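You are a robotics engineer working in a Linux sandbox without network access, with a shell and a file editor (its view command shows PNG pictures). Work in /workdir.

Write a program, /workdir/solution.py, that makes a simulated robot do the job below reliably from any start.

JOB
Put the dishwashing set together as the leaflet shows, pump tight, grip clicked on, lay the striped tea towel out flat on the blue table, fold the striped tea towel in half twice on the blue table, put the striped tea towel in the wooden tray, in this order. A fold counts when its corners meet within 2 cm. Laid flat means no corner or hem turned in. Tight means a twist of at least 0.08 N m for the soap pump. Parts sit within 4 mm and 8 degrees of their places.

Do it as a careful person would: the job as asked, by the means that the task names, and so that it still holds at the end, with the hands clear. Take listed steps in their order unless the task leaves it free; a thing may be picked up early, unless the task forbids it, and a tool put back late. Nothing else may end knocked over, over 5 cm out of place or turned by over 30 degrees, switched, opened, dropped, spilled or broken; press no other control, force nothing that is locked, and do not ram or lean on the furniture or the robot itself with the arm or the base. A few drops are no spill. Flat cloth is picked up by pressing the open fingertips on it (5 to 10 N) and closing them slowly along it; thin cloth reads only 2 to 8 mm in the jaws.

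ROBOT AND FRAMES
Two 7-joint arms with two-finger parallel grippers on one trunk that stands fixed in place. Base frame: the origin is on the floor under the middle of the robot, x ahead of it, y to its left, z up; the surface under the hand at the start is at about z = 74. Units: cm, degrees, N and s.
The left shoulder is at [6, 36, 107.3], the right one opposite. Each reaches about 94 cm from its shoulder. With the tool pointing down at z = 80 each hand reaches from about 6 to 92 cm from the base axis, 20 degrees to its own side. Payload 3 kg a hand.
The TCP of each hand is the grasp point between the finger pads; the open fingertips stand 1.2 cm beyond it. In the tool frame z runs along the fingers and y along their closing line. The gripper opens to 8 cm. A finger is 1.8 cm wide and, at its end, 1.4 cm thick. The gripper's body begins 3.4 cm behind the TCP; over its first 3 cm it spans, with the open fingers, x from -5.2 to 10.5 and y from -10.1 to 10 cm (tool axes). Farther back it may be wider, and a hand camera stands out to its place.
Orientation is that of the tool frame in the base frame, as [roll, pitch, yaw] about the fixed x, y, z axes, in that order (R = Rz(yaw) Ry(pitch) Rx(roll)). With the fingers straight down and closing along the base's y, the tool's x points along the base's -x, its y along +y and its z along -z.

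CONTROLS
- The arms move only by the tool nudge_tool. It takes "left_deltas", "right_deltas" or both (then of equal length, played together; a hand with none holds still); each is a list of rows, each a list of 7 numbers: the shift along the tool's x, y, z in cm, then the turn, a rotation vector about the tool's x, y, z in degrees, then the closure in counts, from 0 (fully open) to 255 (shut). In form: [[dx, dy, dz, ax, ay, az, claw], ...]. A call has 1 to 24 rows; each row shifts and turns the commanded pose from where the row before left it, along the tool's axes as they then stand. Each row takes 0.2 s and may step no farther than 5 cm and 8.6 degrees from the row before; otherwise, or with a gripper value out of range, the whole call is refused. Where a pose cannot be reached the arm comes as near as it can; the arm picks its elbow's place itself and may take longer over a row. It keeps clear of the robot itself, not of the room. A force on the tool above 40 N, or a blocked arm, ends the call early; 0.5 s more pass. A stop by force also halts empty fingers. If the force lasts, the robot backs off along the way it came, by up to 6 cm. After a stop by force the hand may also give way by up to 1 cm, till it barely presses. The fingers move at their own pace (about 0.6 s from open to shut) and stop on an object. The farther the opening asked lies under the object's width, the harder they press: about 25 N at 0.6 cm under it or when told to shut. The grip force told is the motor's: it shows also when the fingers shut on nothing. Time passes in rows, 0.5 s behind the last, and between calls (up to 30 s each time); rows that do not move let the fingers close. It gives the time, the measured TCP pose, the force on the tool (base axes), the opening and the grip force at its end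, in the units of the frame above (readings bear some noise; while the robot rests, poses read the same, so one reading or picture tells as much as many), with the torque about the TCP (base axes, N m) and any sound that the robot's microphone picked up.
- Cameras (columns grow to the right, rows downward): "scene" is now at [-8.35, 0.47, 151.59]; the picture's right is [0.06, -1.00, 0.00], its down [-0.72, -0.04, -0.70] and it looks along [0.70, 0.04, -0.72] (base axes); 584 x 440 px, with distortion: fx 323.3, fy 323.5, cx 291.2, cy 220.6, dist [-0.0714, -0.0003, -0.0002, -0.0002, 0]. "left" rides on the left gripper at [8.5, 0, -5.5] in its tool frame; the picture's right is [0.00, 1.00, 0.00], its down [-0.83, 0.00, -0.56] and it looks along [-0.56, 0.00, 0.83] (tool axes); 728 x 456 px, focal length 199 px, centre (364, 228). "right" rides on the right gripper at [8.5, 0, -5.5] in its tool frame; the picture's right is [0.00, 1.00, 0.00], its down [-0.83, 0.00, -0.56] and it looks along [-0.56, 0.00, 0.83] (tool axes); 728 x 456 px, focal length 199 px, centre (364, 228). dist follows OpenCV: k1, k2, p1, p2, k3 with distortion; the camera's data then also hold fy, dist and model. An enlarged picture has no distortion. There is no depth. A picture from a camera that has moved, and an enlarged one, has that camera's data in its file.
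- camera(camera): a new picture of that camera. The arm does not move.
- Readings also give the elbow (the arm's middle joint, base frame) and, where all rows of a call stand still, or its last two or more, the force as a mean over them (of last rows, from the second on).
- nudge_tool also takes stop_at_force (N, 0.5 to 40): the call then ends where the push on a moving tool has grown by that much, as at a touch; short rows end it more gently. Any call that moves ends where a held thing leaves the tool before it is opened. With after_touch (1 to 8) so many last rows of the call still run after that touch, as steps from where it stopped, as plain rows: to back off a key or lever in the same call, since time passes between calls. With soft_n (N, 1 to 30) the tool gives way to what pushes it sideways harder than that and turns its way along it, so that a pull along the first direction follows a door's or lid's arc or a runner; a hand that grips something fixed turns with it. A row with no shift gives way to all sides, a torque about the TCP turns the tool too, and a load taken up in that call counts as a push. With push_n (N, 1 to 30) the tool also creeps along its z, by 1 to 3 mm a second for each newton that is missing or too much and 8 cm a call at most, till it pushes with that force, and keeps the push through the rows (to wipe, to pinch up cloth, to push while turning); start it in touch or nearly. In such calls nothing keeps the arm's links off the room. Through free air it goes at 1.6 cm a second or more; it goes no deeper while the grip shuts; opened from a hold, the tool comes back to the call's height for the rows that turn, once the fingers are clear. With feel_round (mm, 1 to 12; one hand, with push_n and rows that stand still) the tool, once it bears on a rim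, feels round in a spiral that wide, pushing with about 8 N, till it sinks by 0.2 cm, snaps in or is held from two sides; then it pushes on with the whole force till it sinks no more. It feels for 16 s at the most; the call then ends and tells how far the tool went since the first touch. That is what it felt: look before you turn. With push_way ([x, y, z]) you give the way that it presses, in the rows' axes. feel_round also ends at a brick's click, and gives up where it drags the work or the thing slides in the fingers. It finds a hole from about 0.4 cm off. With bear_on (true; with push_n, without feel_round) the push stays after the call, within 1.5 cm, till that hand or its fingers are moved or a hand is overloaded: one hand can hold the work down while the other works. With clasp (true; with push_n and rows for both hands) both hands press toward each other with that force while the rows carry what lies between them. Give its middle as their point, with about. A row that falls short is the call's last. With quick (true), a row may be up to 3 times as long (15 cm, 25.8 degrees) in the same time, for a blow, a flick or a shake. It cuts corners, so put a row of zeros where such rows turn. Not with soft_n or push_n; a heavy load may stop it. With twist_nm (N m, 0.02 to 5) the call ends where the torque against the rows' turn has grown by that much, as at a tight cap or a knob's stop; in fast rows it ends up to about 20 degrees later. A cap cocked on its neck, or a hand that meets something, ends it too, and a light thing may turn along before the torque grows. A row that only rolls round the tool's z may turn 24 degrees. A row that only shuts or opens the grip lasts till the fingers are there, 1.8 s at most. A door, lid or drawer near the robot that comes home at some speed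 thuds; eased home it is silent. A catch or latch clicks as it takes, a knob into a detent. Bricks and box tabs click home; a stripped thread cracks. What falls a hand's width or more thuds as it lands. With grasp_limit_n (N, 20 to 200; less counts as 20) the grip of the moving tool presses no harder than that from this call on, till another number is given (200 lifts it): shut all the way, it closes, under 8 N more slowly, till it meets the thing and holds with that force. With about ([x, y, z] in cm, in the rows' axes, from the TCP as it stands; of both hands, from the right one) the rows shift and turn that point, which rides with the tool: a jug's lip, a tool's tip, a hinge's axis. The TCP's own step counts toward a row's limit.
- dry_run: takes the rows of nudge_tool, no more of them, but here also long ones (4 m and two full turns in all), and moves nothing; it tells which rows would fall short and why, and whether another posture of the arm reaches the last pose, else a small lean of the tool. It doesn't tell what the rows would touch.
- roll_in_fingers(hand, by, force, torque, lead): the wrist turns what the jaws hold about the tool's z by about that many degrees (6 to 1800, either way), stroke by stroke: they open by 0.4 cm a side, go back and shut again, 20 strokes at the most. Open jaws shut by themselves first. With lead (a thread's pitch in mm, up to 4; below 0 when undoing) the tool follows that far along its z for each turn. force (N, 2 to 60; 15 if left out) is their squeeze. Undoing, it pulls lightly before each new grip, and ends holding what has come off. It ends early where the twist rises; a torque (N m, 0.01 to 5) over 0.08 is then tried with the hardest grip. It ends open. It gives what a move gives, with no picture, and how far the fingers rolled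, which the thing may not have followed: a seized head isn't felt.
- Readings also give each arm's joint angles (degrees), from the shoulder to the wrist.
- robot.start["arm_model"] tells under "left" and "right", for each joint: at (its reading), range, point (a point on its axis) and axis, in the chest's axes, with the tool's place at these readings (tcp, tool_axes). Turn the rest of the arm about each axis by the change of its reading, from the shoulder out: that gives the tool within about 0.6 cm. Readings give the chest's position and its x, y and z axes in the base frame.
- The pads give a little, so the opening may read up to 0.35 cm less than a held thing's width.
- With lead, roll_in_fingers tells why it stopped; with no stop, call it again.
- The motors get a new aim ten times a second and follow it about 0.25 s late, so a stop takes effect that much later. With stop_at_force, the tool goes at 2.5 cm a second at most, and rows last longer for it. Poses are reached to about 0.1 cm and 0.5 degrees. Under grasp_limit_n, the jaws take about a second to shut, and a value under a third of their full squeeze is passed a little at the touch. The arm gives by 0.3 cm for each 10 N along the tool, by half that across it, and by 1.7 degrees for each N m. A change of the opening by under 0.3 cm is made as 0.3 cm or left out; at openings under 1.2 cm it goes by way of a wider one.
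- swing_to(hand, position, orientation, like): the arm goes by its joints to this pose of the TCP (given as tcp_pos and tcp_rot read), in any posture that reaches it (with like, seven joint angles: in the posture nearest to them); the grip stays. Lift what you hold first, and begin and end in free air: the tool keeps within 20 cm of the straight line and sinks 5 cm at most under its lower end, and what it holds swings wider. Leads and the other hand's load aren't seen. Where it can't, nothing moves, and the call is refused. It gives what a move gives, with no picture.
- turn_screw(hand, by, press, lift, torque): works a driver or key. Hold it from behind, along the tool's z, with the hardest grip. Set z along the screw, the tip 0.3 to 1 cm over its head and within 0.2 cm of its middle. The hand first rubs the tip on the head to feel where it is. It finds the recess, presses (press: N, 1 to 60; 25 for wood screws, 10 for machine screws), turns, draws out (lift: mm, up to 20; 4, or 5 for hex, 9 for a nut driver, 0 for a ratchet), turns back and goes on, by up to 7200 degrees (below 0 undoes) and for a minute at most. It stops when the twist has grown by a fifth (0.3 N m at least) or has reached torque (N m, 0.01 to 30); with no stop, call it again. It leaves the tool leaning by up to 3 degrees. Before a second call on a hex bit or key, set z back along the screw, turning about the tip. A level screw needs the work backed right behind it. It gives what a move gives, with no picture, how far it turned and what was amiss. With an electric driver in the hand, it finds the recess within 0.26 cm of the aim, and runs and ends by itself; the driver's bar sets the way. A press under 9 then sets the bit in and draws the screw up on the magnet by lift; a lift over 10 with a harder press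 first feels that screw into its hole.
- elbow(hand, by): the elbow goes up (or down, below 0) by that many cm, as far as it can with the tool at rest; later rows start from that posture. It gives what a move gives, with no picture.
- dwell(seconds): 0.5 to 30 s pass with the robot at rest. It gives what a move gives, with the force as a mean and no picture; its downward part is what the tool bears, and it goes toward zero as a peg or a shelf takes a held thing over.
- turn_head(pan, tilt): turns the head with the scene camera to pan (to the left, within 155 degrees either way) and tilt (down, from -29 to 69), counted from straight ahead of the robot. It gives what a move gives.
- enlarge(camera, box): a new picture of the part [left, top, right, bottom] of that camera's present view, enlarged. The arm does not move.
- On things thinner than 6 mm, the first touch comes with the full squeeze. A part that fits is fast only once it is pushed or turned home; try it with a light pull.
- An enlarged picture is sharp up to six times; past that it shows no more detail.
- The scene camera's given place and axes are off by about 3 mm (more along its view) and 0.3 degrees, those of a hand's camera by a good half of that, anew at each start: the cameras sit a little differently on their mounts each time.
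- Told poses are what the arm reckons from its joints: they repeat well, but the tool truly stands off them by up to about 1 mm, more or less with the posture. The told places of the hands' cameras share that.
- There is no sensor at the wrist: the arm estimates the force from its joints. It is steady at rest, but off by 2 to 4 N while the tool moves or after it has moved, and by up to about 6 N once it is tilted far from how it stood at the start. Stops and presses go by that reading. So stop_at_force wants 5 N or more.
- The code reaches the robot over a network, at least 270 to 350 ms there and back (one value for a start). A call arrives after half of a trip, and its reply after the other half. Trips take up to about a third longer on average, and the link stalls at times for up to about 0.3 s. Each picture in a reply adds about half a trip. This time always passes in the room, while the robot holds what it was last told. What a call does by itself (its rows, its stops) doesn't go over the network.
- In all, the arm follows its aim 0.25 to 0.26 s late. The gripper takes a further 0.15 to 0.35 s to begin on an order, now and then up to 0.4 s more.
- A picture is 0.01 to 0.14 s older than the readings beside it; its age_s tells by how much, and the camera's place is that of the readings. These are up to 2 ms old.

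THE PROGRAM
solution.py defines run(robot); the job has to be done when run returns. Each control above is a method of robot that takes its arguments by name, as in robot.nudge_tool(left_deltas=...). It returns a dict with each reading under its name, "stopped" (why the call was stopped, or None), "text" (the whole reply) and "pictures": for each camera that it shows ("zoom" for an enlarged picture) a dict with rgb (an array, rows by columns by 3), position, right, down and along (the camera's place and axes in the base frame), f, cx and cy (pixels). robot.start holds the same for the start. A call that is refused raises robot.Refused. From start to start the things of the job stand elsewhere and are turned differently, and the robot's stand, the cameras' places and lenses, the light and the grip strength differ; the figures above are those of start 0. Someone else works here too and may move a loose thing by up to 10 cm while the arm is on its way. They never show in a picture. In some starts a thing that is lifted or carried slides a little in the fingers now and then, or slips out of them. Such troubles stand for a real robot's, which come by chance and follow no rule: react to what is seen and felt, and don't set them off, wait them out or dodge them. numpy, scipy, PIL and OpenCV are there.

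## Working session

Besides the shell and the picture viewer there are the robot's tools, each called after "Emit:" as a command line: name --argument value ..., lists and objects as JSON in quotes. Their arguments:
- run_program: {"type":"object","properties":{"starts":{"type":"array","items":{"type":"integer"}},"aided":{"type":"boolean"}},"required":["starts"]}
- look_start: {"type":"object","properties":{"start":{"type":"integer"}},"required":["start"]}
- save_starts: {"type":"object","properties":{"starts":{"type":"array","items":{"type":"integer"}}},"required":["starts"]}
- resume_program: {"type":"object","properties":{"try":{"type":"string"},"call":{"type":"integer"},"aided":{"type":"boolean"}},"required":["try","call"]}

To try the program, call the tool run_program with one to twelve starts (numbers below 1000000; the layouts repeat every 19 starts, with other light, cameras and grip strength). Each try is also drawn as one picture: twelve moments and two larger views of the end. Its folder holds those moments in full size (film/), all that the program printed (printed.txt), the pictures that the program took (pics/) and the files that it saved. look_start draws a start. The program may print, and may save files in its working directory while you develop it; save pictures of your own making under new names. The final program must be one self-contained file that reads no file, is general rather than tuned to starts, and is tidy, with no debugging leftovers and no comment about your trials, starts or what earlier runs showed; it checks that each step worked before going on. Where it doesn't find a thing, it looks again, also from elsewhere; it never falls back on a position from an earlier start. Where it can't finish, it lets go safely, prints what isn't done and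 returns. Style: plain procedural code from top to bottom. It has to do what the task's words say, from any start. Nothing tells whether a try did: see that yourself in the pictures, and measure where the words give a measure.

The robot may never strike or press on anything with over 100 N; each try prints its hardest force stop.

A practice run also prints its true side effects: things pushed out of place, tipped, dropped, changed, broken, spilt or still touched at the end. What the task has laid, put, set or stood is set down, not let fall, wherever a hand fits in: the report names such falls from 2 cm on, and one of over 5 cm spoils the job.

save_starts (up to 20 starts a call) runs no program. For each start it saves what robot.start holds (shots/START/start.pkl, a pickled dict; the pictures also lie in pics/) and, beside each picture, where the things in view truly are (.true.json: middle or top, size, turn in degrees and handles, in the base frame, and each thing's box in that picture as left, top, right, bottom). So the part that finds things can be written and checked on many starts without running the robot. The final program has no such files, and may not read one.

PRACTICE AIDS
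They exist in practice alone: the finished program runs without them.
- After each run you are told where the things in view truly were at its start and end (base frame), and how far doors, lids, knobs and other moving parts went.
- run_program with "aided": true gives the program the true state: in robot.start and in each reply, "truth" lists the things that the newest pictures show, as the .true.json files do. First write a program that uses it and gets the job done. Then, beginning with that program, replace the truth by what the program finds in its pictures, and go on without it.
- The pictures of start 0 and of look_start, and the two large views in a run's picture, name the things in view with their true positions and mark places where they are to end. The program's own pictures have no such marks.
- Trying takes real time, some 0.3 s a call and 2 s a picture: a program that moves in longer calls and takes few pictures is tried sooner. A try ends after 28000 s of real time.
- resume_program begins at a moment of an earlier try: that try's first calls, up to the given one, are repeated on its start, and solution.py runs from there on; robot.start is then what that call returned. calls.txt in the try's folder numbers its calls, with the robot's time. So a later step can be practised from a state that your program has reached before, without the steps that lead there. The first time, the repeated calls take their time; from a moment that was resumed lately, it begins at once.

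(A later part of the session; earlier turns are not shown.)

```bash
cd /workdir && cat mk.sh && wc -l src/* dev/* && cat src/a_geom.py src/b_models.py
```

```text
#!/bin/bash
# usage: ./mk.sh abcde [extra files]
cd /workdir; p=$1; shift
cat $(ls src/[$p]_*.py) "$@" > solution.py && python -m py_compile solution.py && wc -l solution.py
  126 src/a_geom.py
   72 src/b_models.py
  112 src/c_fit.py
  145 src/c_gfind.py
   95 src/d_motion.py
   78 src/e_plan.py
   10 src/f_atowel.py
  146 src/f_look.py
  152 src/g_take.py
   69 src/h_set.py
   76 dev/aid.py
   21 dev/e1.py
   20 dev/e2.py
   50 dev/e3.py
   18 dev/e4.py
   23 dev/e5.py
   16 dev/e6.py
   17 dev/e7.py
   67 dev/lib0.py
 1313 total
import cv2
import numpy as np
from scipy import ndimage
from scipy.spatial.transform import Rotation

TABLE = 74.0
RANDOM = np.random.default_rng(0)


# ---------------------------------------------------------------- frames (4 x 4, cm and degrees)

def shift(x=0.0, y=0.0, z=0.0):
    frame = np.eye(4)
    frame[:3, 3] = x, y, z
    return frame


def turn(x=0.0, y=0.0, z=0.0):
    """The frame turned by a rotation vector."""
    frame = np.eye(4)
    frame[:3, :3] = Rotation.from_rotvec([x, y, z], degrees=True).as_matrix()
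    return frame


def inverse(frame):
    return np.linalg.inv(frame)


def apply(frame, points):
    return np.asarray(points, float) @ frame[:3, :3].T + frame[:3, 3]


def unit(vectors):
    return vectors / (np.linalg.norm(vectors, axis=-1, keepdims=True) + 1e-9)


def wrap(angle, period=360.0):
    return (angle + period / 2) % period - period / 2


def heading(vector):
    return np.degrees(np.arctan2(vector[1], vector[0]))


def rotation_vector(frame):
    return Rotation.from_matrix(frame[:3, :3]).as_rotvec(degrees=True)


def pointing_down(position, yaw=0.0, tilt=0.0, side=0.0):
    """A tool pose. At yaw 0 the camera is on the robot's side; a tilt above 0 raises the camera."""
    return shift(*position) @ turn(z=yaw) @ turn(y=180) @ turn(y=tilt) @ turn(x=side)


# ---------------------------------------------------------------- shapes

RING_ANGLES = np.radians(np.concatenate([90 * k + np.linspace(0, 90, 9) for k in range(4)]))
RING_CORNERS = np.repeat([[1, 1], [-1, 1], [-1, -1], [1, -1]], 9, axis=0)


def ring(z, half_x, half_y, radius):
    """The points round a level rectangle with rounded corners."""
    flat = RING_CORNERS * [half_x - radius, half_y - radius] + radius * np.c_[np.cos(RING_ANGLES), np.sin(RING_ANGLES)]
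    return np.c_[flat, np.full(len(flat), z)]


def solid(sections, place=np.eye(4)):
    """A body through cross-sections of rising z, each (z, radius) or (z, half x, half y, corner radius)."""
    sections = np.array([(z, *size) if len(size) == 3 else (z, *size * 3) for z, *size in sections], float)
    capped = [(sections[0, 0], 0, 0, 0), *sections, (sections[-1, 0], 0, 0, 0)]
    rings = np.array([ring(*section) for section in capped])
    angles = RING_ANGLES + wrap(np.roll(RING_ANGLES, -1) - RING_ANGLES, 2 * np.pi) / 2
    outward = np.c_[np.cos(angles), np.sin(angles), 0 * angles]
    middles = (rings + np.roll(rings, -1, 1)) / 2
    rise = np.diff(middles, axis=0)
    normals = unit(outward * rise[..., 2:] - [0, 0, 1] * (rise * outward).sum(-1, keepdims=True))
    return dict(sections=sections, inward=inverse(place), rings=apply(place, rings),
                normals=normals @ place[:3, :3].T, middles=apply(place, (middles[1:] + middles[:-1]) / 2))


def box(x, y, z, radius=0.02):
    half = (x[1] - x[0]) / 2, (y[1] - y[0]) / 2, radius
    return solid([(z[0], *half), (z[1], *half)], shift(np.mean(x), np.mean(y)))


def distance(solids, points):
    """About how far the points lie outside the solids (below 0: inside)."""
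    nearest = np.full(points.shape[:-1], np.inf)
    for body in solids:
        x, y, z = np.moveaxis(apply(body["inward"], points), -1, 0)
        heights = body["sections"][:, 0]
        half_x, half_y, radius = (np.interp(z, heights, body["sections"][:, k]) for k in (1, 2, 3))
        dx, dy = np.abs(x) - half_x + radius, np.abs(y) - half_y + radius
        flat = np.hypot(np.maximum(dx, 0), np.maximum(dy, 0)) + np.minimum(np.maximum(dx, dy), 0) - radius
        dz = np.maximum(heights[0] - z, z - heights[-1])
        outside = np.hypot(np.maximum(flat, 0), np.maximum(dz, 0))
        nearest = np.minimum(nearest, outside + np.minimum(np.maximum(flat, dz), 0))
    return nearest


def along_segments(starts, ends, spacing):
    """Evenly spaced points on line segments, and the segments' directions there."""
    lengths = np.linalg.norm(ends - starts, axis=1)
    total = np.cumsum(lengths)
    marks = np.arange(spacing / 2, total[-1], spacing)
    index = np.searchsorted(total, marks)
    ways = unit(ends - starts)[index]
    return ends[index] - ways * (total[index] - marks)[:, None], ways


def surface(solids, spacing):
    """Points all over the solids."""
    points = []
    for body in solids:
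        for lower, upper in zip(body["rings"], body["rings"][1:]):
            for share in np.linspace(0, 1, int(np.linalg.norm(upper - lower, axis=1).max() / spacing) + 2):
                loop = lower + share * (upper - lower)
                points += [loop[::9], along_segments(loop, np.roll(loop, -1, 0), spacing)[0]]
    points = np.concatenate(points)
    return points[np.unique(np.round(points / spacing * 1.5), axis=0, return_index=True)[1]]


def model(solids, lines=(), spacing=0.5):
    """A thing's shape, from its foot up. Lines are rims that show on its faces."""
    return dict(solids=solids, lines=list(lines), points=surface(solids, spacing))


BOTTLE_WELL, CUP_WELL, SQUARE_WELL, WELL_FLOOR = -7.7, -1.3, 6.4, 1.0
PAD = model([solid([(0, 3.0, 1.05, 0.1), (0.2, 3.2, 1.25, 0.3), (4.8, 3.2, 1.25, 0.3), (5, 3.0, 1.05, 0.1)])])
MODELS = {
    "organizer": model([solid([(0, 11, 4.2, 1.2), (3, 11, 4.2, 1.2)])],
                       [ring(3, 2.6, 2.6, 2.6) + [BOTTLE_WELL, 0, 0], ring(3, 2.8, 2.8, 2.8) + [CUP_WELL, 0, 0],
                        ring(3, 3.65, 3.35, 0.02) + [SQUARE_WELL, 0, 0]]),
    "insert": model([box((-3.5, 3.5), (-3.2, 3.2), (0, 0.4)), box((-3.0, 3.0), (-0.15, 0.15), (0.4, 4.6))]),
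    "pink pad": PAD,
    "blue pad": PAD,
    "bottle": model([solid([(0, 2.2), (0.2, 2.4), (7.0, 2.4), (7.6, 2.25), (8.2, 1.85)]),
                     solid([(8.2, 1.3), (10.2, 1.3)])], [ring(10.2, 1.15, 1.15, 1.15)]),
    "pump": model([solid([(-7, 0.14), (-6.75, 0.23), (0, 0.23)]), solid([(0, 1.8), (2.2, 1.8)]),
                   solid([(2.2, 0.42), (3.8, 0.42)]), solid([(3.8, 1.1), (5, 1.1)]),
                   box((-0.45, 0.45), (0, 3.6), (4.2, 4.9), 0.1)]),
    "cup": model([solid([(0, 2.35), (0.25, 2.6), (2.9, 2.6)])], [ring(2.9, 2.35, 2.35, 2.35)]),
    "cake": model([solid([(0, 1.9), (0.2, 2.1), (1.2, 2.1)])]),
    "brush head": model([solid([(0, 1.95), (0.2, 2.1), (2.4, 1.75)]), solid([(2.4, 2.0), (3.6, 2.0)]),
                         solid([(3.6, 0.45), (4.35, 0.45), (4.6, 0.25)])]),
    "brush grip": model([solid([(0, 1.2), (1.3, 1.2), (2.15, 1.8), (3.1, 1.8), (3.3, 1.65), (3.55, 1.2), (3.7, 0.5)])]),
    "stand": model([box((-3.4, 3.4), (-3.6, 3.6), (0, 0.8), 0.4), box((-3.4, 3.4), (-2.1, 2.1), (7.6, 8.5), 0.4),
                    box((-3.1, -2.2), (-1.8, 1.8), (0.8, 7.6)), box((2.2, 3.1), (-1.8, 1.8), (0.8, 7.6))],
                   [ring(8.5, 0.8, 0.8, 0.8)]),
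    "tray": model([solid([(0, 14.5, 11, 1.2), (2.2, 14.5, 11, 1.2)])], spacing=1.0),
    "leaflet": model([solid([(0, 0.15, 21, 0.02), (29.7, 0.15, 21, 0.02)], turn(y=27))], spacing=1.0),
    "table": model([box((-30, 30), (-60, 60), (-2.0, 0))], spacing=2.0),
}


def hand_model(width):
    """What the hand's own camera sees of the hand, in the tool frame."""
    fingers = [box((-half, half), sorted([side * width / 2 - side * 0.1, side * (width / 2 + thickness)]), (back, front))
               for side in (-1, 1) for back, front, half, thickness in ((-0.7, 1.25, 1.0, 1.6), (-3.4, -0.7, 1.2, 2.6))]
    return model(fingers + [box((-1.9, 1.9), (-10, 10), (-5, -3.3))], spacing=2.0)


# The mean and the spread of each thing's shades, counted from the table's.
COLOURS = {
    "table": ((-0.05, 0.0, 0.0), (0.3, 0.025, 0.03)),
    "organizer": ((-0.15, 0.015, -0.15), (0.4, 0.03, 0.05)),
    "insert": ((-0.15, 0.115, -0.12), (0.7, 0.03, 0.035)),
    "pink pad": ((-0.3, 0.52, -0.21), (0.4, 0.11, 0.06)),
    "blue pad": ((-0.5, -0.3, 0.38), (0.4, 0.12, 0.11)),
    "bottle": ((-0.95, 0.43, -0.45), (0.4, 0.16, 0.25)),
    "pump": ((-1.2, 0.09, -0.09), (0.35, 0.06, 0.07)),
    "cup": ((-0.1, 0.135, -0.17), (0.35, 0.035, 0.04)),
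    "cake": ((0.05, 0.07, -0.41), (0.35, 0.04, 0.07)),
    "brush head": ((-0.35, 0.3, -0.54), (0.35, 0.08, 0.1)),
    "brush grip": ((-0.75, 0.33, -0.38), (0.3, 0.08, 0.1)),
    "stand": ((-0.4, 0.33, -0.55), (0.45, 0.07, 0.09)),
    "yellow": ((-0.35, 0.37, -1.25), (0.35, 0.06, 0.2)),
    "tray": ((-0.7, 0.37, -0.44), (0.3, 0.07, 0.09)),
}

# The ways in which each thing stands or lies: a rotation, and the headings that look different.
UPRIGHT = np.eye(4)
ROUND, HALF_TURN, FULL_TURN = [0], range(0, 180, 15), range(0, 360, 15)
RESTS = {
    "organizer": [(UPRIGHT, range(0, 360, 6))],
    "insert": [(UPRIGHT, HALF_TURN)],
    "pink pad": [(UPRIGHT, HALF_TURN)],
    "blue pad": [(UPRIGHT, HALF_TURN)],
    "bottle": [(UPRIGHT, ROUND)],
    "pump": [(turn(y=102.3) @ turn(z=roll), FULL_TURN) for roll in (-13.5, 193.5)],
    "cup": [(UPRIGHT, ROUND)],
    "cake": [(UPRIGHT, ROUND)],
    "brush head": [(UPRIGHT, ROUND)],
    "brush grip": [(UPRIGHT, ROUND)],
    "stand": [(UPRIGHT, HALF_TURN)],
    "tray": [(UPRIGHT, range(0, 180, 6))],
}
```

```bash
cd /workdir && cat src/c_fit.py src/c_gfind.py
```

```text
# ---------------------------------------------------------------- fitting shapes to pictures

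def project(view, points):
    offset = np.asarray(points, float) - view["position"]
    depth = np.maximum(offset @ view["along"], 0.1)
    return np.stack([view["cx"] + view["f"] * (offset @ view["right"]) / depth,
                     view["cy"] + view["f"] * (offset @ view["down"]) / depth], -1)


def inside(view, pixels, margin=2):
    height, width = view["rgb"].shape[:2]
    return ((pixels >= margin) & (pixels < [width - margin, height - margin])).all(-1)


def sample(image, pixels, border=cv2.BORDER_REPLICATE):
    """The image at a 2-d array of pixel places."""
    return cv2.remap(image, (pixels - 0.5).astype(np.float32), None, cv2.INTER_LINEAR, borderMode=border)


def shades(rgb):
    """Logarithmic brightness, red against green, and blue against both."""
    red, green, blue = np.moveaxis(np.log(cv2.GaussianBlur(rgb.astype(np.float32), (0, 0), 1.0) + 12), -1, 0)
    return np.dstack([(red + green + blue) / 3, red - green, blue - (red + green) / 2])


def unhidden(view, points, bodies):
    """Which of the points the camera sees past the bodies, each (model, frame)."""
    steps = np.r_[0.25:3:0.15, 3:15:0.4]
    rays = points[:, None] + unit(view["position"] - points)[:, None] * steps[:, None]
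    seen = inside(view, project(view, points))
    for shape, frame in bodies:
        local = apply(inverse(frame), rays)
        near = ((local > shape["points"].min(0) - 0.1) & (local < shape["points"].max(0) + 0.1)).all(-1)
        hit = np.zeros(near.shape, bool)
        hit[near] = distance(shape["solids"], local[near]) < -0.03
        seen &= ~hit.any(1)
    return seen


def outline(view, shape, frame, others=()):
    """Points on the edges that a thing shows to the camera, and the edges' directions."""
    eye = apply(inverse(frame), view["position"])
    starts = list(shape["lines"])
    ends = [np.roll(line, -1, 0) for line in shape["lines"]]
    for body in shape["solids"]:
        rings, normals = body["rings"], body["normals"]
        front = ((eye - body["middles"]) * normals).sum(-1) > 0
        sharp = (normals[1:] * normals[:-1]).sum(-1) < 0.5
        around = (front[1:] != front[:-1]) | (sharp & front[1:])
        upward = front != np.roll(front, 1, 1)
        starts += [rings[1:-1][around], rings[:-1][upward]]
        ends += [np.roll(rings, -1, 1)[1:-1][around], rings[1:][upward]]
    spacing = np.ptp(shape["points"], axis=0).max() / 35
    points, ways = along_segments(np.concatenate(starts), np.concatenate(ends), spacing)
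    points, ways = apply(frame, points), ways @ frame[:3, :3].T
    seen = unhidden(view, points, [(shape, frame), *others])
    return points[seen], ways[seen]


def edge_profiles(view, points, ways, reach):
    """How edge-like the picture is across each outline point, within reach (cm) to either side."""
    pixels = project(view, points)
    tangent = unit(project(view, points + 0.01 * ways) - pixels)
    normal = tangent[:, ::-1] * [1, -1]
    scale = view["f"] / np.median((points - view["position"]) @ view["along"])
    step = max(0.5, reach * scale / 40)
    offsets = np.arange(-40, 41) * step
    strip = sum(sample(view["shades"], pixels[:, None] + normal[:, None] * offsets[:, None] + tangent[:, None] * side)
                for side in (-2, 0, 2)) / 3
    slope = ndimage.gaussian_filter1d(strip, 1.0, axis=1, order=1) / step
    strength = np.linalg.norm(slope * [1.0, 2.0, 2.0], axis=-1)
    strongest = ndimage.maximum_filter1d(strength, int(max(0.2 * scale, 6) / step) | 1, axis=1)
    return strength / (strongest + 0.012), normal / step


def moved(frame, ways, amounts):
    """The frame after shifts along, and turns about, axes through its origin: each way is 6 numbers."""
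    step = np.asarray(amounts) @ np.asarray(ways, float)
    return shift(*frame[:3, 3] + step[:3]) @ turn(*step[3:]) @ shift(*-frame[:3, 3]) @ frame


def fit(views, shape, frame, ways, others=(), spreads=(1.0, 0.4, 0.15)):
    """Moves the frame by about the ways till the outline lies on edges. Gives it, and the share that does."""
    quality = 0.0
    for spread in spreads:
        tables, slopes = [], []
        for view in views:
            points, directions = outline(view, shape, frame, [*others, *view["blockers"]])
            if len(points) < 8:
                continue
            motions = np.array([apply(moved(frame, [way], [0.01]) @ inverse(frame), points) for way in ways])
            reach = 250 * spread * np.linalg.norm(motions - points, axis=-1).max()
            table, normal = edge_profiles(view, points, directions, reach)
            tables.append(table)
            slopes.append(100 * ((project(view, motions) - project(view, points)) * normal).sum(-1))
        if not tables:
            return frame, 0.0
        table, slope = np.concatenate(tables), np.concatenate(slopes, axis=1)
        rows = np.arange(len(table))
        best, sigma = np.zeros(len(ways)), np.full(len(ways), spread)
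        for blur in (2.5, 2.0, 1.5, 1.0, 0.7, 0.5, 0.5):
            trials = best + sigma * RANDOM.standard_normal((400, len(ways)))
            trials[0] = best
            smooth = ndimage.gaussian_filter1d(table, blur, axis=1)
            score = smooth[rows, np.clip(np.rint(trials @ slope) + 40, 0, 80).astype(int)].mean(1)
            elite = trials[np.argsort(0.002 * (trials ** 2).sum(1) / spread ** 2 - score)[:16]]
            best, sigma = elite[:6].mean(0), elite.std(0) + 0.02 * spread
        frame = moved(frame, ways, best)
        quality = table[rows, np.clip(np.rint(best @ slope) + 40, 0, 80).astype(int)].mean()
    return frame, quality


# ---------------------------------------------------------------- finding things in pictures

def floor_grid(xs, ys, step):
    return np.stack(np.meshgrid(np.arange(*xs, step), np.arange(*ys, step), [TABLE], indexing="ij"), -1)[:, :, 0]


def as_view(picture, blockers=(), table_blueness=None):
    """A picture with its shades, counted from the table's. In a wide view the table is the bluest large patch."""
    view = {key: np.array(picture[key], float) for key in ("position", "right", "down", "along", "f", "cx", "cy")}
    tones = shades(picture["rgb"])
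    flat = tones[::3, ::3].reshape(-1, 3)
    flat = flat[(flat[:, 2] - flat[:, 1] < 0.55) & (flat[:, 0] >= min(4.0, np.median(flat[:, 0])))]
    blueness = flat[:, 2] - flat[:, 1]
    if table_blueness is None:
        table_blueness = np.percentile(blueness, 97) - 0.02
    misfit = np.abs(blueness - table_blueness)
    table = np.median(flat[misfit < max(0.04, np.percentile(misfit, 1))], axis=0)
    view.update(rgb=picture["rgb"], shades=tones - table, table_blueness=table[2] - table[1],
                blockers=list(blockers), likeness={})
    return view


def likeness(view, name):
    """For each pixel, from 0 to 1: how much it has the thing's colour rather than the table's."""
    if name not in view["likeness"]:
        own, table = (np.exp(-0.5 * (((view["shades"] - mean) / spread) ** 2).sum(-1))
                      for mean, spread in (COLOURS[name], COLOURS["table"]))
        view["likeness"][name] = (own / (own + table + 0.03)).astype(np.float32)
    return view["likeness"][name]


def silhouette(view, bodies):
    mask = np.zeros(view["rgb"].shape[:2], np.uint8)
    for shape, frame in bodies:
        for body in shape["solids"]:
            pixels = project(view, apply(frame, body["rings"].reshape(-1, 3)))
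            cv2.fillConvexPoly(mask, cv2.convexHull(np.clip(pixels, -2e4, 2e4).astype(np.int32)), 1)
    return mask > 0


def coloured_points(name, count):
    """Points on the thing that have its colour: all but the pump's tube, which hangs below its frame."""
    points = MODELS[name]["points"]
    return RANDOM.choice(points[points[:, 2] > -0.1], count)


def colour_share(views, name, frame, others):
    """How far the thing's colour fills its outline and ends there, from 0 to 1."""
    points = apply(frame, coloured_points(name, 300))
    points += 0.12 * (points.mean(0) - points)
    within, around = [], []
    for view in views:
        chances, hiding = likeness(view, name), others + view["blockers"]
        within.append(sample(chances, project(view, points)[None])[0][unhidden(view, points, hiding)])
        scale = view["f"] / np.linalg.norm(points.mean(0) - view["position"])
        away = cv2.distanceTransform(1 - silhouette(view, [(MODELS[name], frame)]).astype(np.uint8), cv2.DIST_L2, 3) / scale
        around.append(chances[(away > 0.3) & (away < 1.0) & ~silhouette(view, hiding)])
    within, around = np.concatenate(within), np.concatenate(around)
    return within.sum() / max(len(within), 100) * (1 - 0.8 * around.sum() / max(len(around), 1))


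def on_table(name, rotation):
    """The thing turned so, lying on the table at the base frame's origin."""
    points = apply(rotation, MODELS[name]["points"])
    return shift(z=TABLE - points[:, 2].min()) @ rotation


def table_ways(yaws):
    """The ways in which a thing's place on the table may differ from a guess."""
    slides = [[0.6, 0, 0, 0, 0, 0], [0, 0.6, 0, 0, 0, 0]]
    return slides if yaws is ROUND else slides + [[0, 0, 0, 0, 0, 0.4 * yaws.step]]


def likely_places(views, name, rest, yaws, area, others):
    """The few places in the area where the thing's colour shows best."""
    size = np.ptp(MODELS[name]["points"], axis=0).max()
    grid = floor_grid(*area, np.clip(size / 10, 0.7, 1.5)).reshape(-1, 3) * [1, 1, 0]
    points = coloured_points(name, 30 + int(2 * size))
    maps = []
    for view in views:
        chances = np.minimum(likeness(view, name), np.where(silhouette(view, others + view["blockers"]), 0.3, 1))
        window = int(3 * size * view["f"] / (view["position"][2] - TABLE))
        maps.append((chances * (1 - ndimage.uniform_filter(chances, window))).astype(np.float32))
    frames = [turn(z=yaw) @ on_table(name, rest) for yaw in yaws]
    scores = np.zeros((len(frames), len(grid)))
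    for scored, frame in zip(scores, frames):
        shown = np.zeros(len(grid))
        for view, chances in zip(views, maps):
            pixels = project(view, grid[:, None] + apply(frame, points))
            scored += sample(chances, pixels, cv2.BORDER_CONSTANT).mean(1)
            shown += inside(view, pixels, 0).mean(1)
        scored /= np.maximum(shown, 0.8) + 0.1
    places, floor = [], max(0.15, 0.55 * scores.max())
    while scores.max() > floor and len(places) < min(6 + len(yaws), 30):
        which, where = np.unravel_index(scores.argmax(), scores.shape)
        places.append(shift(*grid[where]) @ frames[which])
        alike = np.abs(wrap(np.subtract(yaws, yaws[which]))) < 25
        scores[np.ix_(alike, np.linalg.norm(grid - grid[where], axis=1) < max(2.5, size / 4))] = 0
    return places


def judge(views, name, frame, ways, others, spreads=(1.0, 0.4, 0.15)):
    """Fits the thing from a guess. Gives how well edges and colour agree (0 to 1), and its frame."""
    frame, quality = fit(views, MODELS[name], frame, ways, others, spreads)
    return quality * colour_share(views, name, frame, others), frame


def search(views, name, area, others):
    """The best match for the thing in the area, ((x from, to), (y from, to)), as judge gives it."""
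    matches = [(*judge(views, name, place, table_ways(yaws), others, (1.6, 0.7)), yaws)
               for rest, yaws in RESTS[name] for place in likely_places(views, name, rest, yaws, area, others)]
    if not matches:
        return 0.0, None
    _, frame, yaws = max(matches, key=lambda match: match[0])
    best = judge(views, name, frame, table_ways(yaws), others)
    sizes = np.ptp(MODELS[name]["points"], axis=0)
    length = frame[:3, :3] @ np.where(sizes == sizes.max(), sizes, 0) * [1, 1, 0]
    for _ in range(2):
        guesses = [moved(best[1], [[*length, 0, 0, 0], [0, 0, 0, 0, 0, 1]], [along, yaw])
                   for along in (-0.1, 0, 0.1) for yaw in ((0,) if yaws is ROUND else (0, 90, 180))]
        best = max([best] + [judge(views, name, guess, table_ways(yaws), others, (1.4, 0.5, 0.2)) for guess in guesses],
                   key=lambda match: match[0])
    return best


def table_area(view):
    """Where the blue table's top is: (front, back), (right, left)."""
    grid = floor_grid((10, 130), (-110, 120), 0.5)
    blue = sample(likeness(view, "table"), project(view, grid), cv2.BORDER_CONSTANT) > 0.25
    cover = ndimage.uniform_filter(blue.astype(float), (122, 240), mode="constant")
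    guess = shift(*grid[np.unravel_index(cover.argmax(), cover.shape)] + [0.5, 0, 0])
    x, y = fit([view], MODELS["table"], guess, table_ways(ROUND))[0][:2, 3]
    return (x - 30, x + 30), (y - 60, y + 60)


def find_leaflet(view, area):
    """The leaflet's foot is where a stretch of its width hides the table, with blue before and beside it."""
    (_, back), (right, left) = area
    board = np.array([[0.51 * z, y, z] for y in np.arange(-25.5, 26) for z in (-2, -1, 1, 2, 4, 6)])
    signs = np.where((np.abs(board[:, 1]) < 21) & (board[:, 2] > 0), -1, 1)
    grid = floor_grid((back - 35, back - 10), (right + 20, left - 20), 0.5).reshape(-1, 3)
    blue = sample(likeness(view, "table"), project(view, grid[:, None] + board))
    return fit([view], MODELS["leaflet"], shift(*grid[(blue @ signs).argmax()]), table_ways(range(0, 360, 6)))[0]
```

```bash
cd /workdir && cat src/d_motion.py src/e_plan.py src/f_atowel.py src/f_look.py
```

```text
# ---------------------------------------------------------------- moving the arms

SHOULDERS = {"left": np.array([6.0, 36.0]), "right": np.array([6.0, -36.0])}
EASY_YAW = {"left": -45.0, "right": 45.0}
state = {"robot": None, "reading": None, "claw": {"left": 0, "right": 0}}


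class Setback(Exception):
    """A step did not work as it should."""


def command(name, **arguments):
    reply = getattr(state["robot"], name)(**arguments)
    if "left_tcp_pos" in reply:
        state["reading"] = reply
    return reply


def tool(hand):
    frame = shift(*state["reading"][hand + "_tcp_pos"])
    frame[:3, :3] = Rotation.from_euler("xyz", state["reading"][hand + "_tcp_rot"], degrees=True).as_matrix()
    return frame


def opening(hand):
    return state["reading"][hand + "_grip_width"]


def raised(frame, height):
    return shift(z=height) @ frame


def wrist_turn(hand, frame):
    """How far the pose's yaw lies from the middle of the wrist's range."""
    return wrap(heading(frame[:3, 1]) - 90 - heading(frame[:2, 3] - SHOULDERS[hand]) - EASY_YAW[hand])


def pose_numbers(hand, frame):
    """The position, yaw, tilt and side tilt of a pose, with the yaw counted within the wrist's range."""
    yaw, tilt, side = Rotation.from_matrix((frame @ turn(y=180))[:3, :3]).as_euler("ZYX", degrees=True)
    middle = heading(frame[:2, 3] - SHOULDERS[hand]) + EASY_YAW[hand]
    return np.r_[frame[:3, 3], middle + wrap(yaw - middle), tilt, -side]


def between(hand, start, goal, step=4.5, count=None):
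    """Evenly spaced poses after start, up to goal."""
    first, last = pose_numbers(hand, start), pose_numbers(hand, goal)
    change = last - first
    count = count or int(max(np.linalg.norm(change[:3]) / step, np.abs(change[3:]).sum() / 8)) + 1
    return [pointing_down(numbers[:3], *numbers[3:]) for numbers in np.linspace(first, last, count + 1)[1:]]


def through(hand, goals, step=4.5):
    """Poses from the present one through all the goals."""
    stops = [tool(hand), *goals]
    return [pose for start, goal in zip(stops, stops[1:]) for pose in between(hand, start, goal, step)]


def rows_for(hand, poses):
    steps = [inverse(start) @ goal for start, goal in zip([tool(hand), *poses], poses)]
    return [[*map(float, step[:3, 3]), *map(float, rotation_vector(step)), state["claw"][hand]] for step in steps]


def play(paths, **options):
    """Sends each hand along its poses. Gives why it stopped early, or None."""
    for first in range(0, len(next(iter(paths.values()))), 24):
        rows = {hand + "_deltas": rows_for(hand, poses[first:first + 24]) for hand, poses in paths.items()}
        stopped = command("nudge_tool", **rows, **options)["stopped"]
        if stopped:
            return stopped
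    return None


def move(hand, *goals, step=4.5, **options):
    return play({hand: through(hand, goals, step)}, **options)


def claw_for(width):
    return int(round(np.clip(255 * (1 - width / 8), 0, 255)))


def set_fingers(hand, width, **options):
    state["claw"][hand] = claw_for(width)
    command("nudge_tool", **{hand + "_deltas": [[0, 0, 0, 0, 0, 0, state["claw"][hand]]]}, **options)
    return opening(hand)


def within_reach(hand, goals):
    """Whether the arm can follow the way through the goals."""
    poses = through(hand, goals)
    poses = poses[::-(len(poses) // 24 + 1)][::-1]
    reply = state["robot"].dry_run(**{hand + "_deltas": rows_for(hand, poses)})
    return hand + " hand would fall short" not in reply


# ---------------------------------------------------------------- keeping clear of things

# Boxes in the tool frame, each (lowest corner, highest corner).
HAND_BOXES = [((-1.7, -10.2, -5.0), (1.7, 10.2, -3.4)), ((-2.4, -10.2, -8.0), (2.4, 10.2, -5.0)),
              ((-3.2, -10.2, -11.5), (3.2, 10.2, -8.0)), ((-5.2, -1.7, -8.9), (0.0, 1.7, -4.3)),
              ((7.2, -1.5, -8.7), (11.0, 1.5, -4.5)), ((0.0, -1.5, -11.5), (9.0, 1.5, -6.4)),
              ((-4.6, -4.6, -16.0), (4.6, 4.6, -11.5)), ((-6.0, -6.0, -27.0), (6.0, 6.0, -16.0))]
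FINGER_STEPS = [(-0.3, 1.2, 1.5), (-1.8, -0.3, 2.0), (-3.4, -1.8, 2.6)]
CORNERS = np.array([[x, y, z] for x in (0, 1) for y in (0, 1) for z in (0, 1)])
world = {"things": {}, "table": None, "towel": np.zeros((0, 3))}


def finger_boxes(narrowest, widest):
    """The room that the fingers take up between two openings."""
    return [((-0.9, min(inner, outer), back), (0.9, max(inner, outer), front))
            for back, front, thickness in FINGER_STEPS
            for inner, outer in np.outer([-1, 1], [narrowest / 2, widest / 2 + thickness])]


def load_box(name, grasp):
    """The box round a held thing; grasp is the tool's pose in the thing's frame."""
    points = apply(inverse(grasp), MODELS[name]["points"])
    return [(points.min(0), points.max(0))]


def obstacles(*but):
    things = [apply(frame, MODELS[name]["points"]) for name, frame in world["things"].items() if name not in but]
    return np.concatenate([world["towel"], *things])


def clearance(pose, boxes, points):
    """The least gap between the boxes at this tool pose and the points, up to 3 cm."""
    low, high = np.moveaxis(np.array(boxes, float), 1, 0)
    local = apply(inverse(pose), points)
    local = local[((local > low.min(0) - 3) & (local < high.max(0) + 3)).all(1)]
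    beyond = np.maximum(low[:, None] - local, local - high[:, None])
    return (np.linalg.norm(np.maximum(beyond, 0), axis=-1) + np.minimum(beyond.max(-1), 0)).min(initial=3.0)


def height_over_table(pose, boxes):
    low, high = np.moveaxis(np.array(boxes, float), 1, 0)
    return apply(pose, low[:, None] + CORNERS * (high - low)[:, None])[..., 2].min() - TABLE


def room_at(pose, fingers, points, own=np.zeros((0, 3))):
    """The least gap round the hand at a pose and on its way in. Only the fingers may touch the own points."""
    gaps = [height_over_table(pose, HAND_BOXES), height_over_table(pose, fingers) + 0.8,
            clearance(pose, HAND_BOXES, own) + 0.8]
    for back in (0, 2.5, 5, 7.5):
        if min(gaps) > 0:
            gaps.append(clearance(pose @ shift(z=-back), HAND_BOXES + fingers, points))
    return min(gaps)


def way_over(hand, start, goal, boxes, points):
    """Stops from start to goal that lead up, across and down, no higher than is needed to pass the points."""
    best = None
    for height in min(start[2, 3], goal[2, 3]) + np.arange(0, 24, 2.0):
        up, down = (raised(pose, max(height - pose[2, 3], 0)) for pose in (start, goal))
        gap = min(min(clearance(pose, boxes, points), height_over_table(pose, boxes))
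                  for pose in between(hand, up, down, 2.0))
        if best is None or gap > best[0] + 0.2:
            best = gap, [up, down, goal]
        if gap > 1.5:
            break
    return best[1]


def travel(hand, goal, load=(), but=()):
    """Takes the hand, and the load's boxes, over everything to the goal."""
    boxes = HAND_BOXES + finger_boxes(opening(hand), max(opening(hand), 8 - state["claw"][hand] * 8 / 255)) + list(load)
    stopped = move(hand, *way_over(hand, tool(hand), goal, boxes, obstacles(*but)))
    if stopped:
        raise Setback(f"the {hand} hand was stopped on its way: {stopped}")
    if np.linalg.norm(tool(hand)[:3, 3] - goal[:3, 3]) > 1.5:
        raise Setback(f"the {hand} hand fell short")


def towel_heap(view):
    """Points over the crumpled towel, for the hands to keep clear of."""
    grid = floor_grid(*world["table"], 1.0)
    yellow = sample(likeness(view, "yellow"), project(view, grid + [0, 0, 2]), cv2.BORDER_CONSTANT) > 0.5
    labels, count = ndimage.label(ndimage.binary_dilation(yellow, iterations=2))
    heap = labels == 1 + np.bincount(labels[yellow], minlength=count + 2)[1:].argmax()
    depth = ndimage.distance_transform_edt(heap)[heap]
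    return np.concatenate([grid[heap] + np.outer(share * np.minimum(depth * 1.5, 7), [0, 0, 1]) for share in (0.5, 1)])


# ---------------------------------------------------------------- looking

PARTS = ["organizer", "stand", "pink pad", "blue pad", "bottle", "cake", "brush head", "brush grip", "insert", "cup", "pump"]
PARKED = {"left": pointing_down([30, 62, 112]), "right": pointing_down([30, -58, 112])}
FOUND = 0.3
HAND_SHOWS_FROM_ROW = 386
lenses = {}


def learn_lenses():
    """Notes each camera's lens, and how it sits on its carrier."""
    for camera, picture in state["reading"]["pictures"].items():
        frame = shift(*picture["position"])
        frame[:3, :3] = np.transpose([picture["right"], picture["down"], picture["along"]])
        lenses[camera] = dict(mount=frame if camera == "scene" else inverse(tool(camera)) @ frame, error=np.zeros(3),
                              f=picture["f"], cx=picture["cx"], cy=picture["cy"], size=picture["rgb"].shape[1::-1])


def look(camera, centre=None, radius=None):
    """An enlarged view of a ball round the centre; without one, of all that the camera sees."""
    lens = lenses[camera]
    carrier = np.eye(4) if camera == "scene" else tool(camera)
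    size = np.array(lens["size"])
    room = size if camera == "scene" else size * [1, HAND_SHOWS_FROM_ROW / size[1]]
    middle, half = room / 2, size / 2 * room[1] / size[1]
    if centre is not None:
        x, y, depth = apply(inverse(carrier @ lens["mount"]), centre)
        depth = max(depth, 2.0)
        half = size / size[1] * np.clip(lens["f"] * radius * np.linalg.norm([x, y, depth]) / depth ** 2, size[1] / 12, half[1])
        middle = np.clip([lens["cx"] + lens["f"] * x / depth, lens["cy"] + lens["f"] * y / depth], half, room - half)
    picture = state["robot"].enlarge(camera=camera, box=[int(edge) for edge in np.r_[middle - half, middle + half]])
    blockers = [] if camera == "scene" else [(hand_model(opening(camera)), carrier)]
    view = as_view(picture["pictures"]["zoom"], blockers, lens.get("table_blueness"))
    lens.setdefault("table_blueness", view["table_blueness"])
    view["position"] += carrier[:3, :3] @ lens["error"]
    return view


def middle_of(name, frame=None):
    points = MODELS[name]["points"]
    return apply(world["things"][name] if frame is None else frame, (points.min(0) + points.max(0)) / 2)


def radius_of(name):
    return np.linalg.norm(np.ptp(MODELS[name]["points"], axis=0)) / 2


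def bodies(*but):
    return [(MODELS[name], frame) for name, frame in world["things"].items() if name not in but]


def park(*hands):
    for hand in hands:
        here = tool(hand)
        move(hand, raised(here, max(100 - here[2, 3], 0)), PARKED[hand])


def overhead(hand, x, y, height=30.0):
    """A pose from which the hand's camera looks straight down on the place, or as nearly as the arm reaches."""
    offset = np.array([x + 7, y]) - SHOULDERS[hand]
    return pointing_down([*SHOULDERS[hand] + unit(offset) * min(np.linalg.norm(offset), 70), TABLE + height], tilt=17)


def look_down(hand, x, y, height=30.0):
    travel(hand, overhead(hand, x, y, height))
    return look(hand, [x, y, TABLE], 0.72 * (height + 8))


def find(views, name, area):
    """Searches the area for the thing and notes where it is. Gives whether it was found."""
    (front, back), (right, left) = world["table"]
    area = np.clip(area[0], front, back), np.clip(area[1], right, left)
    matches = [search(views, name, area, bodies(name))]
    if name == "pump" and "stand" in world["things"]:
        hanging = world["things"]["stand"] @ shift(z=8.5)
        matches += [judge(views, name, hanging @ turn(z=yaw), table_ways(FULL_TURN), bodies(name)) for yaw in FULL_TURN]
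    score, frame = max(matches, key=lambda match: match[0])
    note("find", name, score, frame)
    if score > FOUND:
        world["things"][name] = frame
    return score > FOUND


def around(point, reach):
    return (point[0] - reach, point[0] + reach), (point[1] - reach, point[1] + reach)


def look_for(name):
    """Finds a thing that is not where it was: first round there, then all over the table."""
    (front, back), (right, left) = world["table"]
    places = [(front + depth, left - width) for width in (20, 50, 75) for depth in (14, 30)]
    if name in world["things"]:
        x, y, _ = middle_of(name)
        places = [(x, y), (x - 6, y + 6)] + sorted(places, key=lambda place: np.hypot(place[0] - x, place[1] - y))
    for place in places:
        if find([look_down("left", *place, 26)], name, around(place, 22)):
            return
    raise Setback(f"the {name} was not found")


def calibrate():
    """Sees the organizer from three sides, which tells where it is and how far the left camera sits off its mount."""
    equations, seen, views = [np.c_[np.zeros((3, 2)), np.eye(3) / 20]], [np.zeros(3)], []
    for yaw in (-75, 0, 75):
        centre = middle_of("organizer")
        travel("left", pointing_down(centre + [0, 0, 18], yaw) @ shift(x=-2))
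        views.append(look("left", centre, 12.5))
        ways = table_ways(range(0, 360, 6)) + [[0, 0, 0.3, 0, 0, 0]]
        score, frame = judge(views[-1:], "organizer", world["things"]["organizer"], ways, bodies("organizer"), (1.2, 0.6, 0.3, 0.1))
        if score < FOUND:
            return False
        equations.append(np.c_[np.eye(3)[:, :2], -tool("left")[:3, :3]])
        seen.append(apply(frame, [0, 0, 3]) - [0, 0, TABLE + 3])
        views[-1]["axes"] = tool("left")[:3, :3]
    solution, misfit = np.linalg.lstsq(np.concatenate(equations), np.concatenate(seen), rcond=None)[:2]
    note("calibrate", solution, misfit)
    if misfit[0] > 0.2:
        return False
    lenses["left"]["error"] += solution[2:]
    for view in views:
        view["position"] += view["axes"] @ solution[2:]
    world["things"]["organizer"] = fit(views, MODELS["organizer"], frame @ shift(z=TABLE - frame[2, 3]), ways[:3], bodies("organizer"))[0]
    world["things"]["leaflet"] = fit(views, MODELS["leaflet"], world["things"]["leaflet"], ways[:3], bodies("leaflet"), (2, 1, 0.3))[0]
    return True


def survey():
    """Finds the table and everything on it."""
    learn_lenses()
    play({hand: between(hand, tool(hand), PARKED[hand], count=24) for hand in PARKED})
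    scene = look("scene")
    world["table"] = (front, back), (right, left) = table_area(scene)
    world["things"]["leaflet"] = find_leaflet(scene, world["table"])
    find([scene], "tray", world["table"])
    views = [look_down("left", front + 19, left - width) for width in (22, 58)]
    world["towel"] = towel_heap(views[1])
    missing = [name for name in PARTS if not find(views, name, ((front, front + 44), (left - 88, left)))]
    for name in missing:
        look_for(name)
    for _ in range(3):
        if calibrate():
            return
        look_for("organizer")
    raise Setback("the organizer could not be measured")
```

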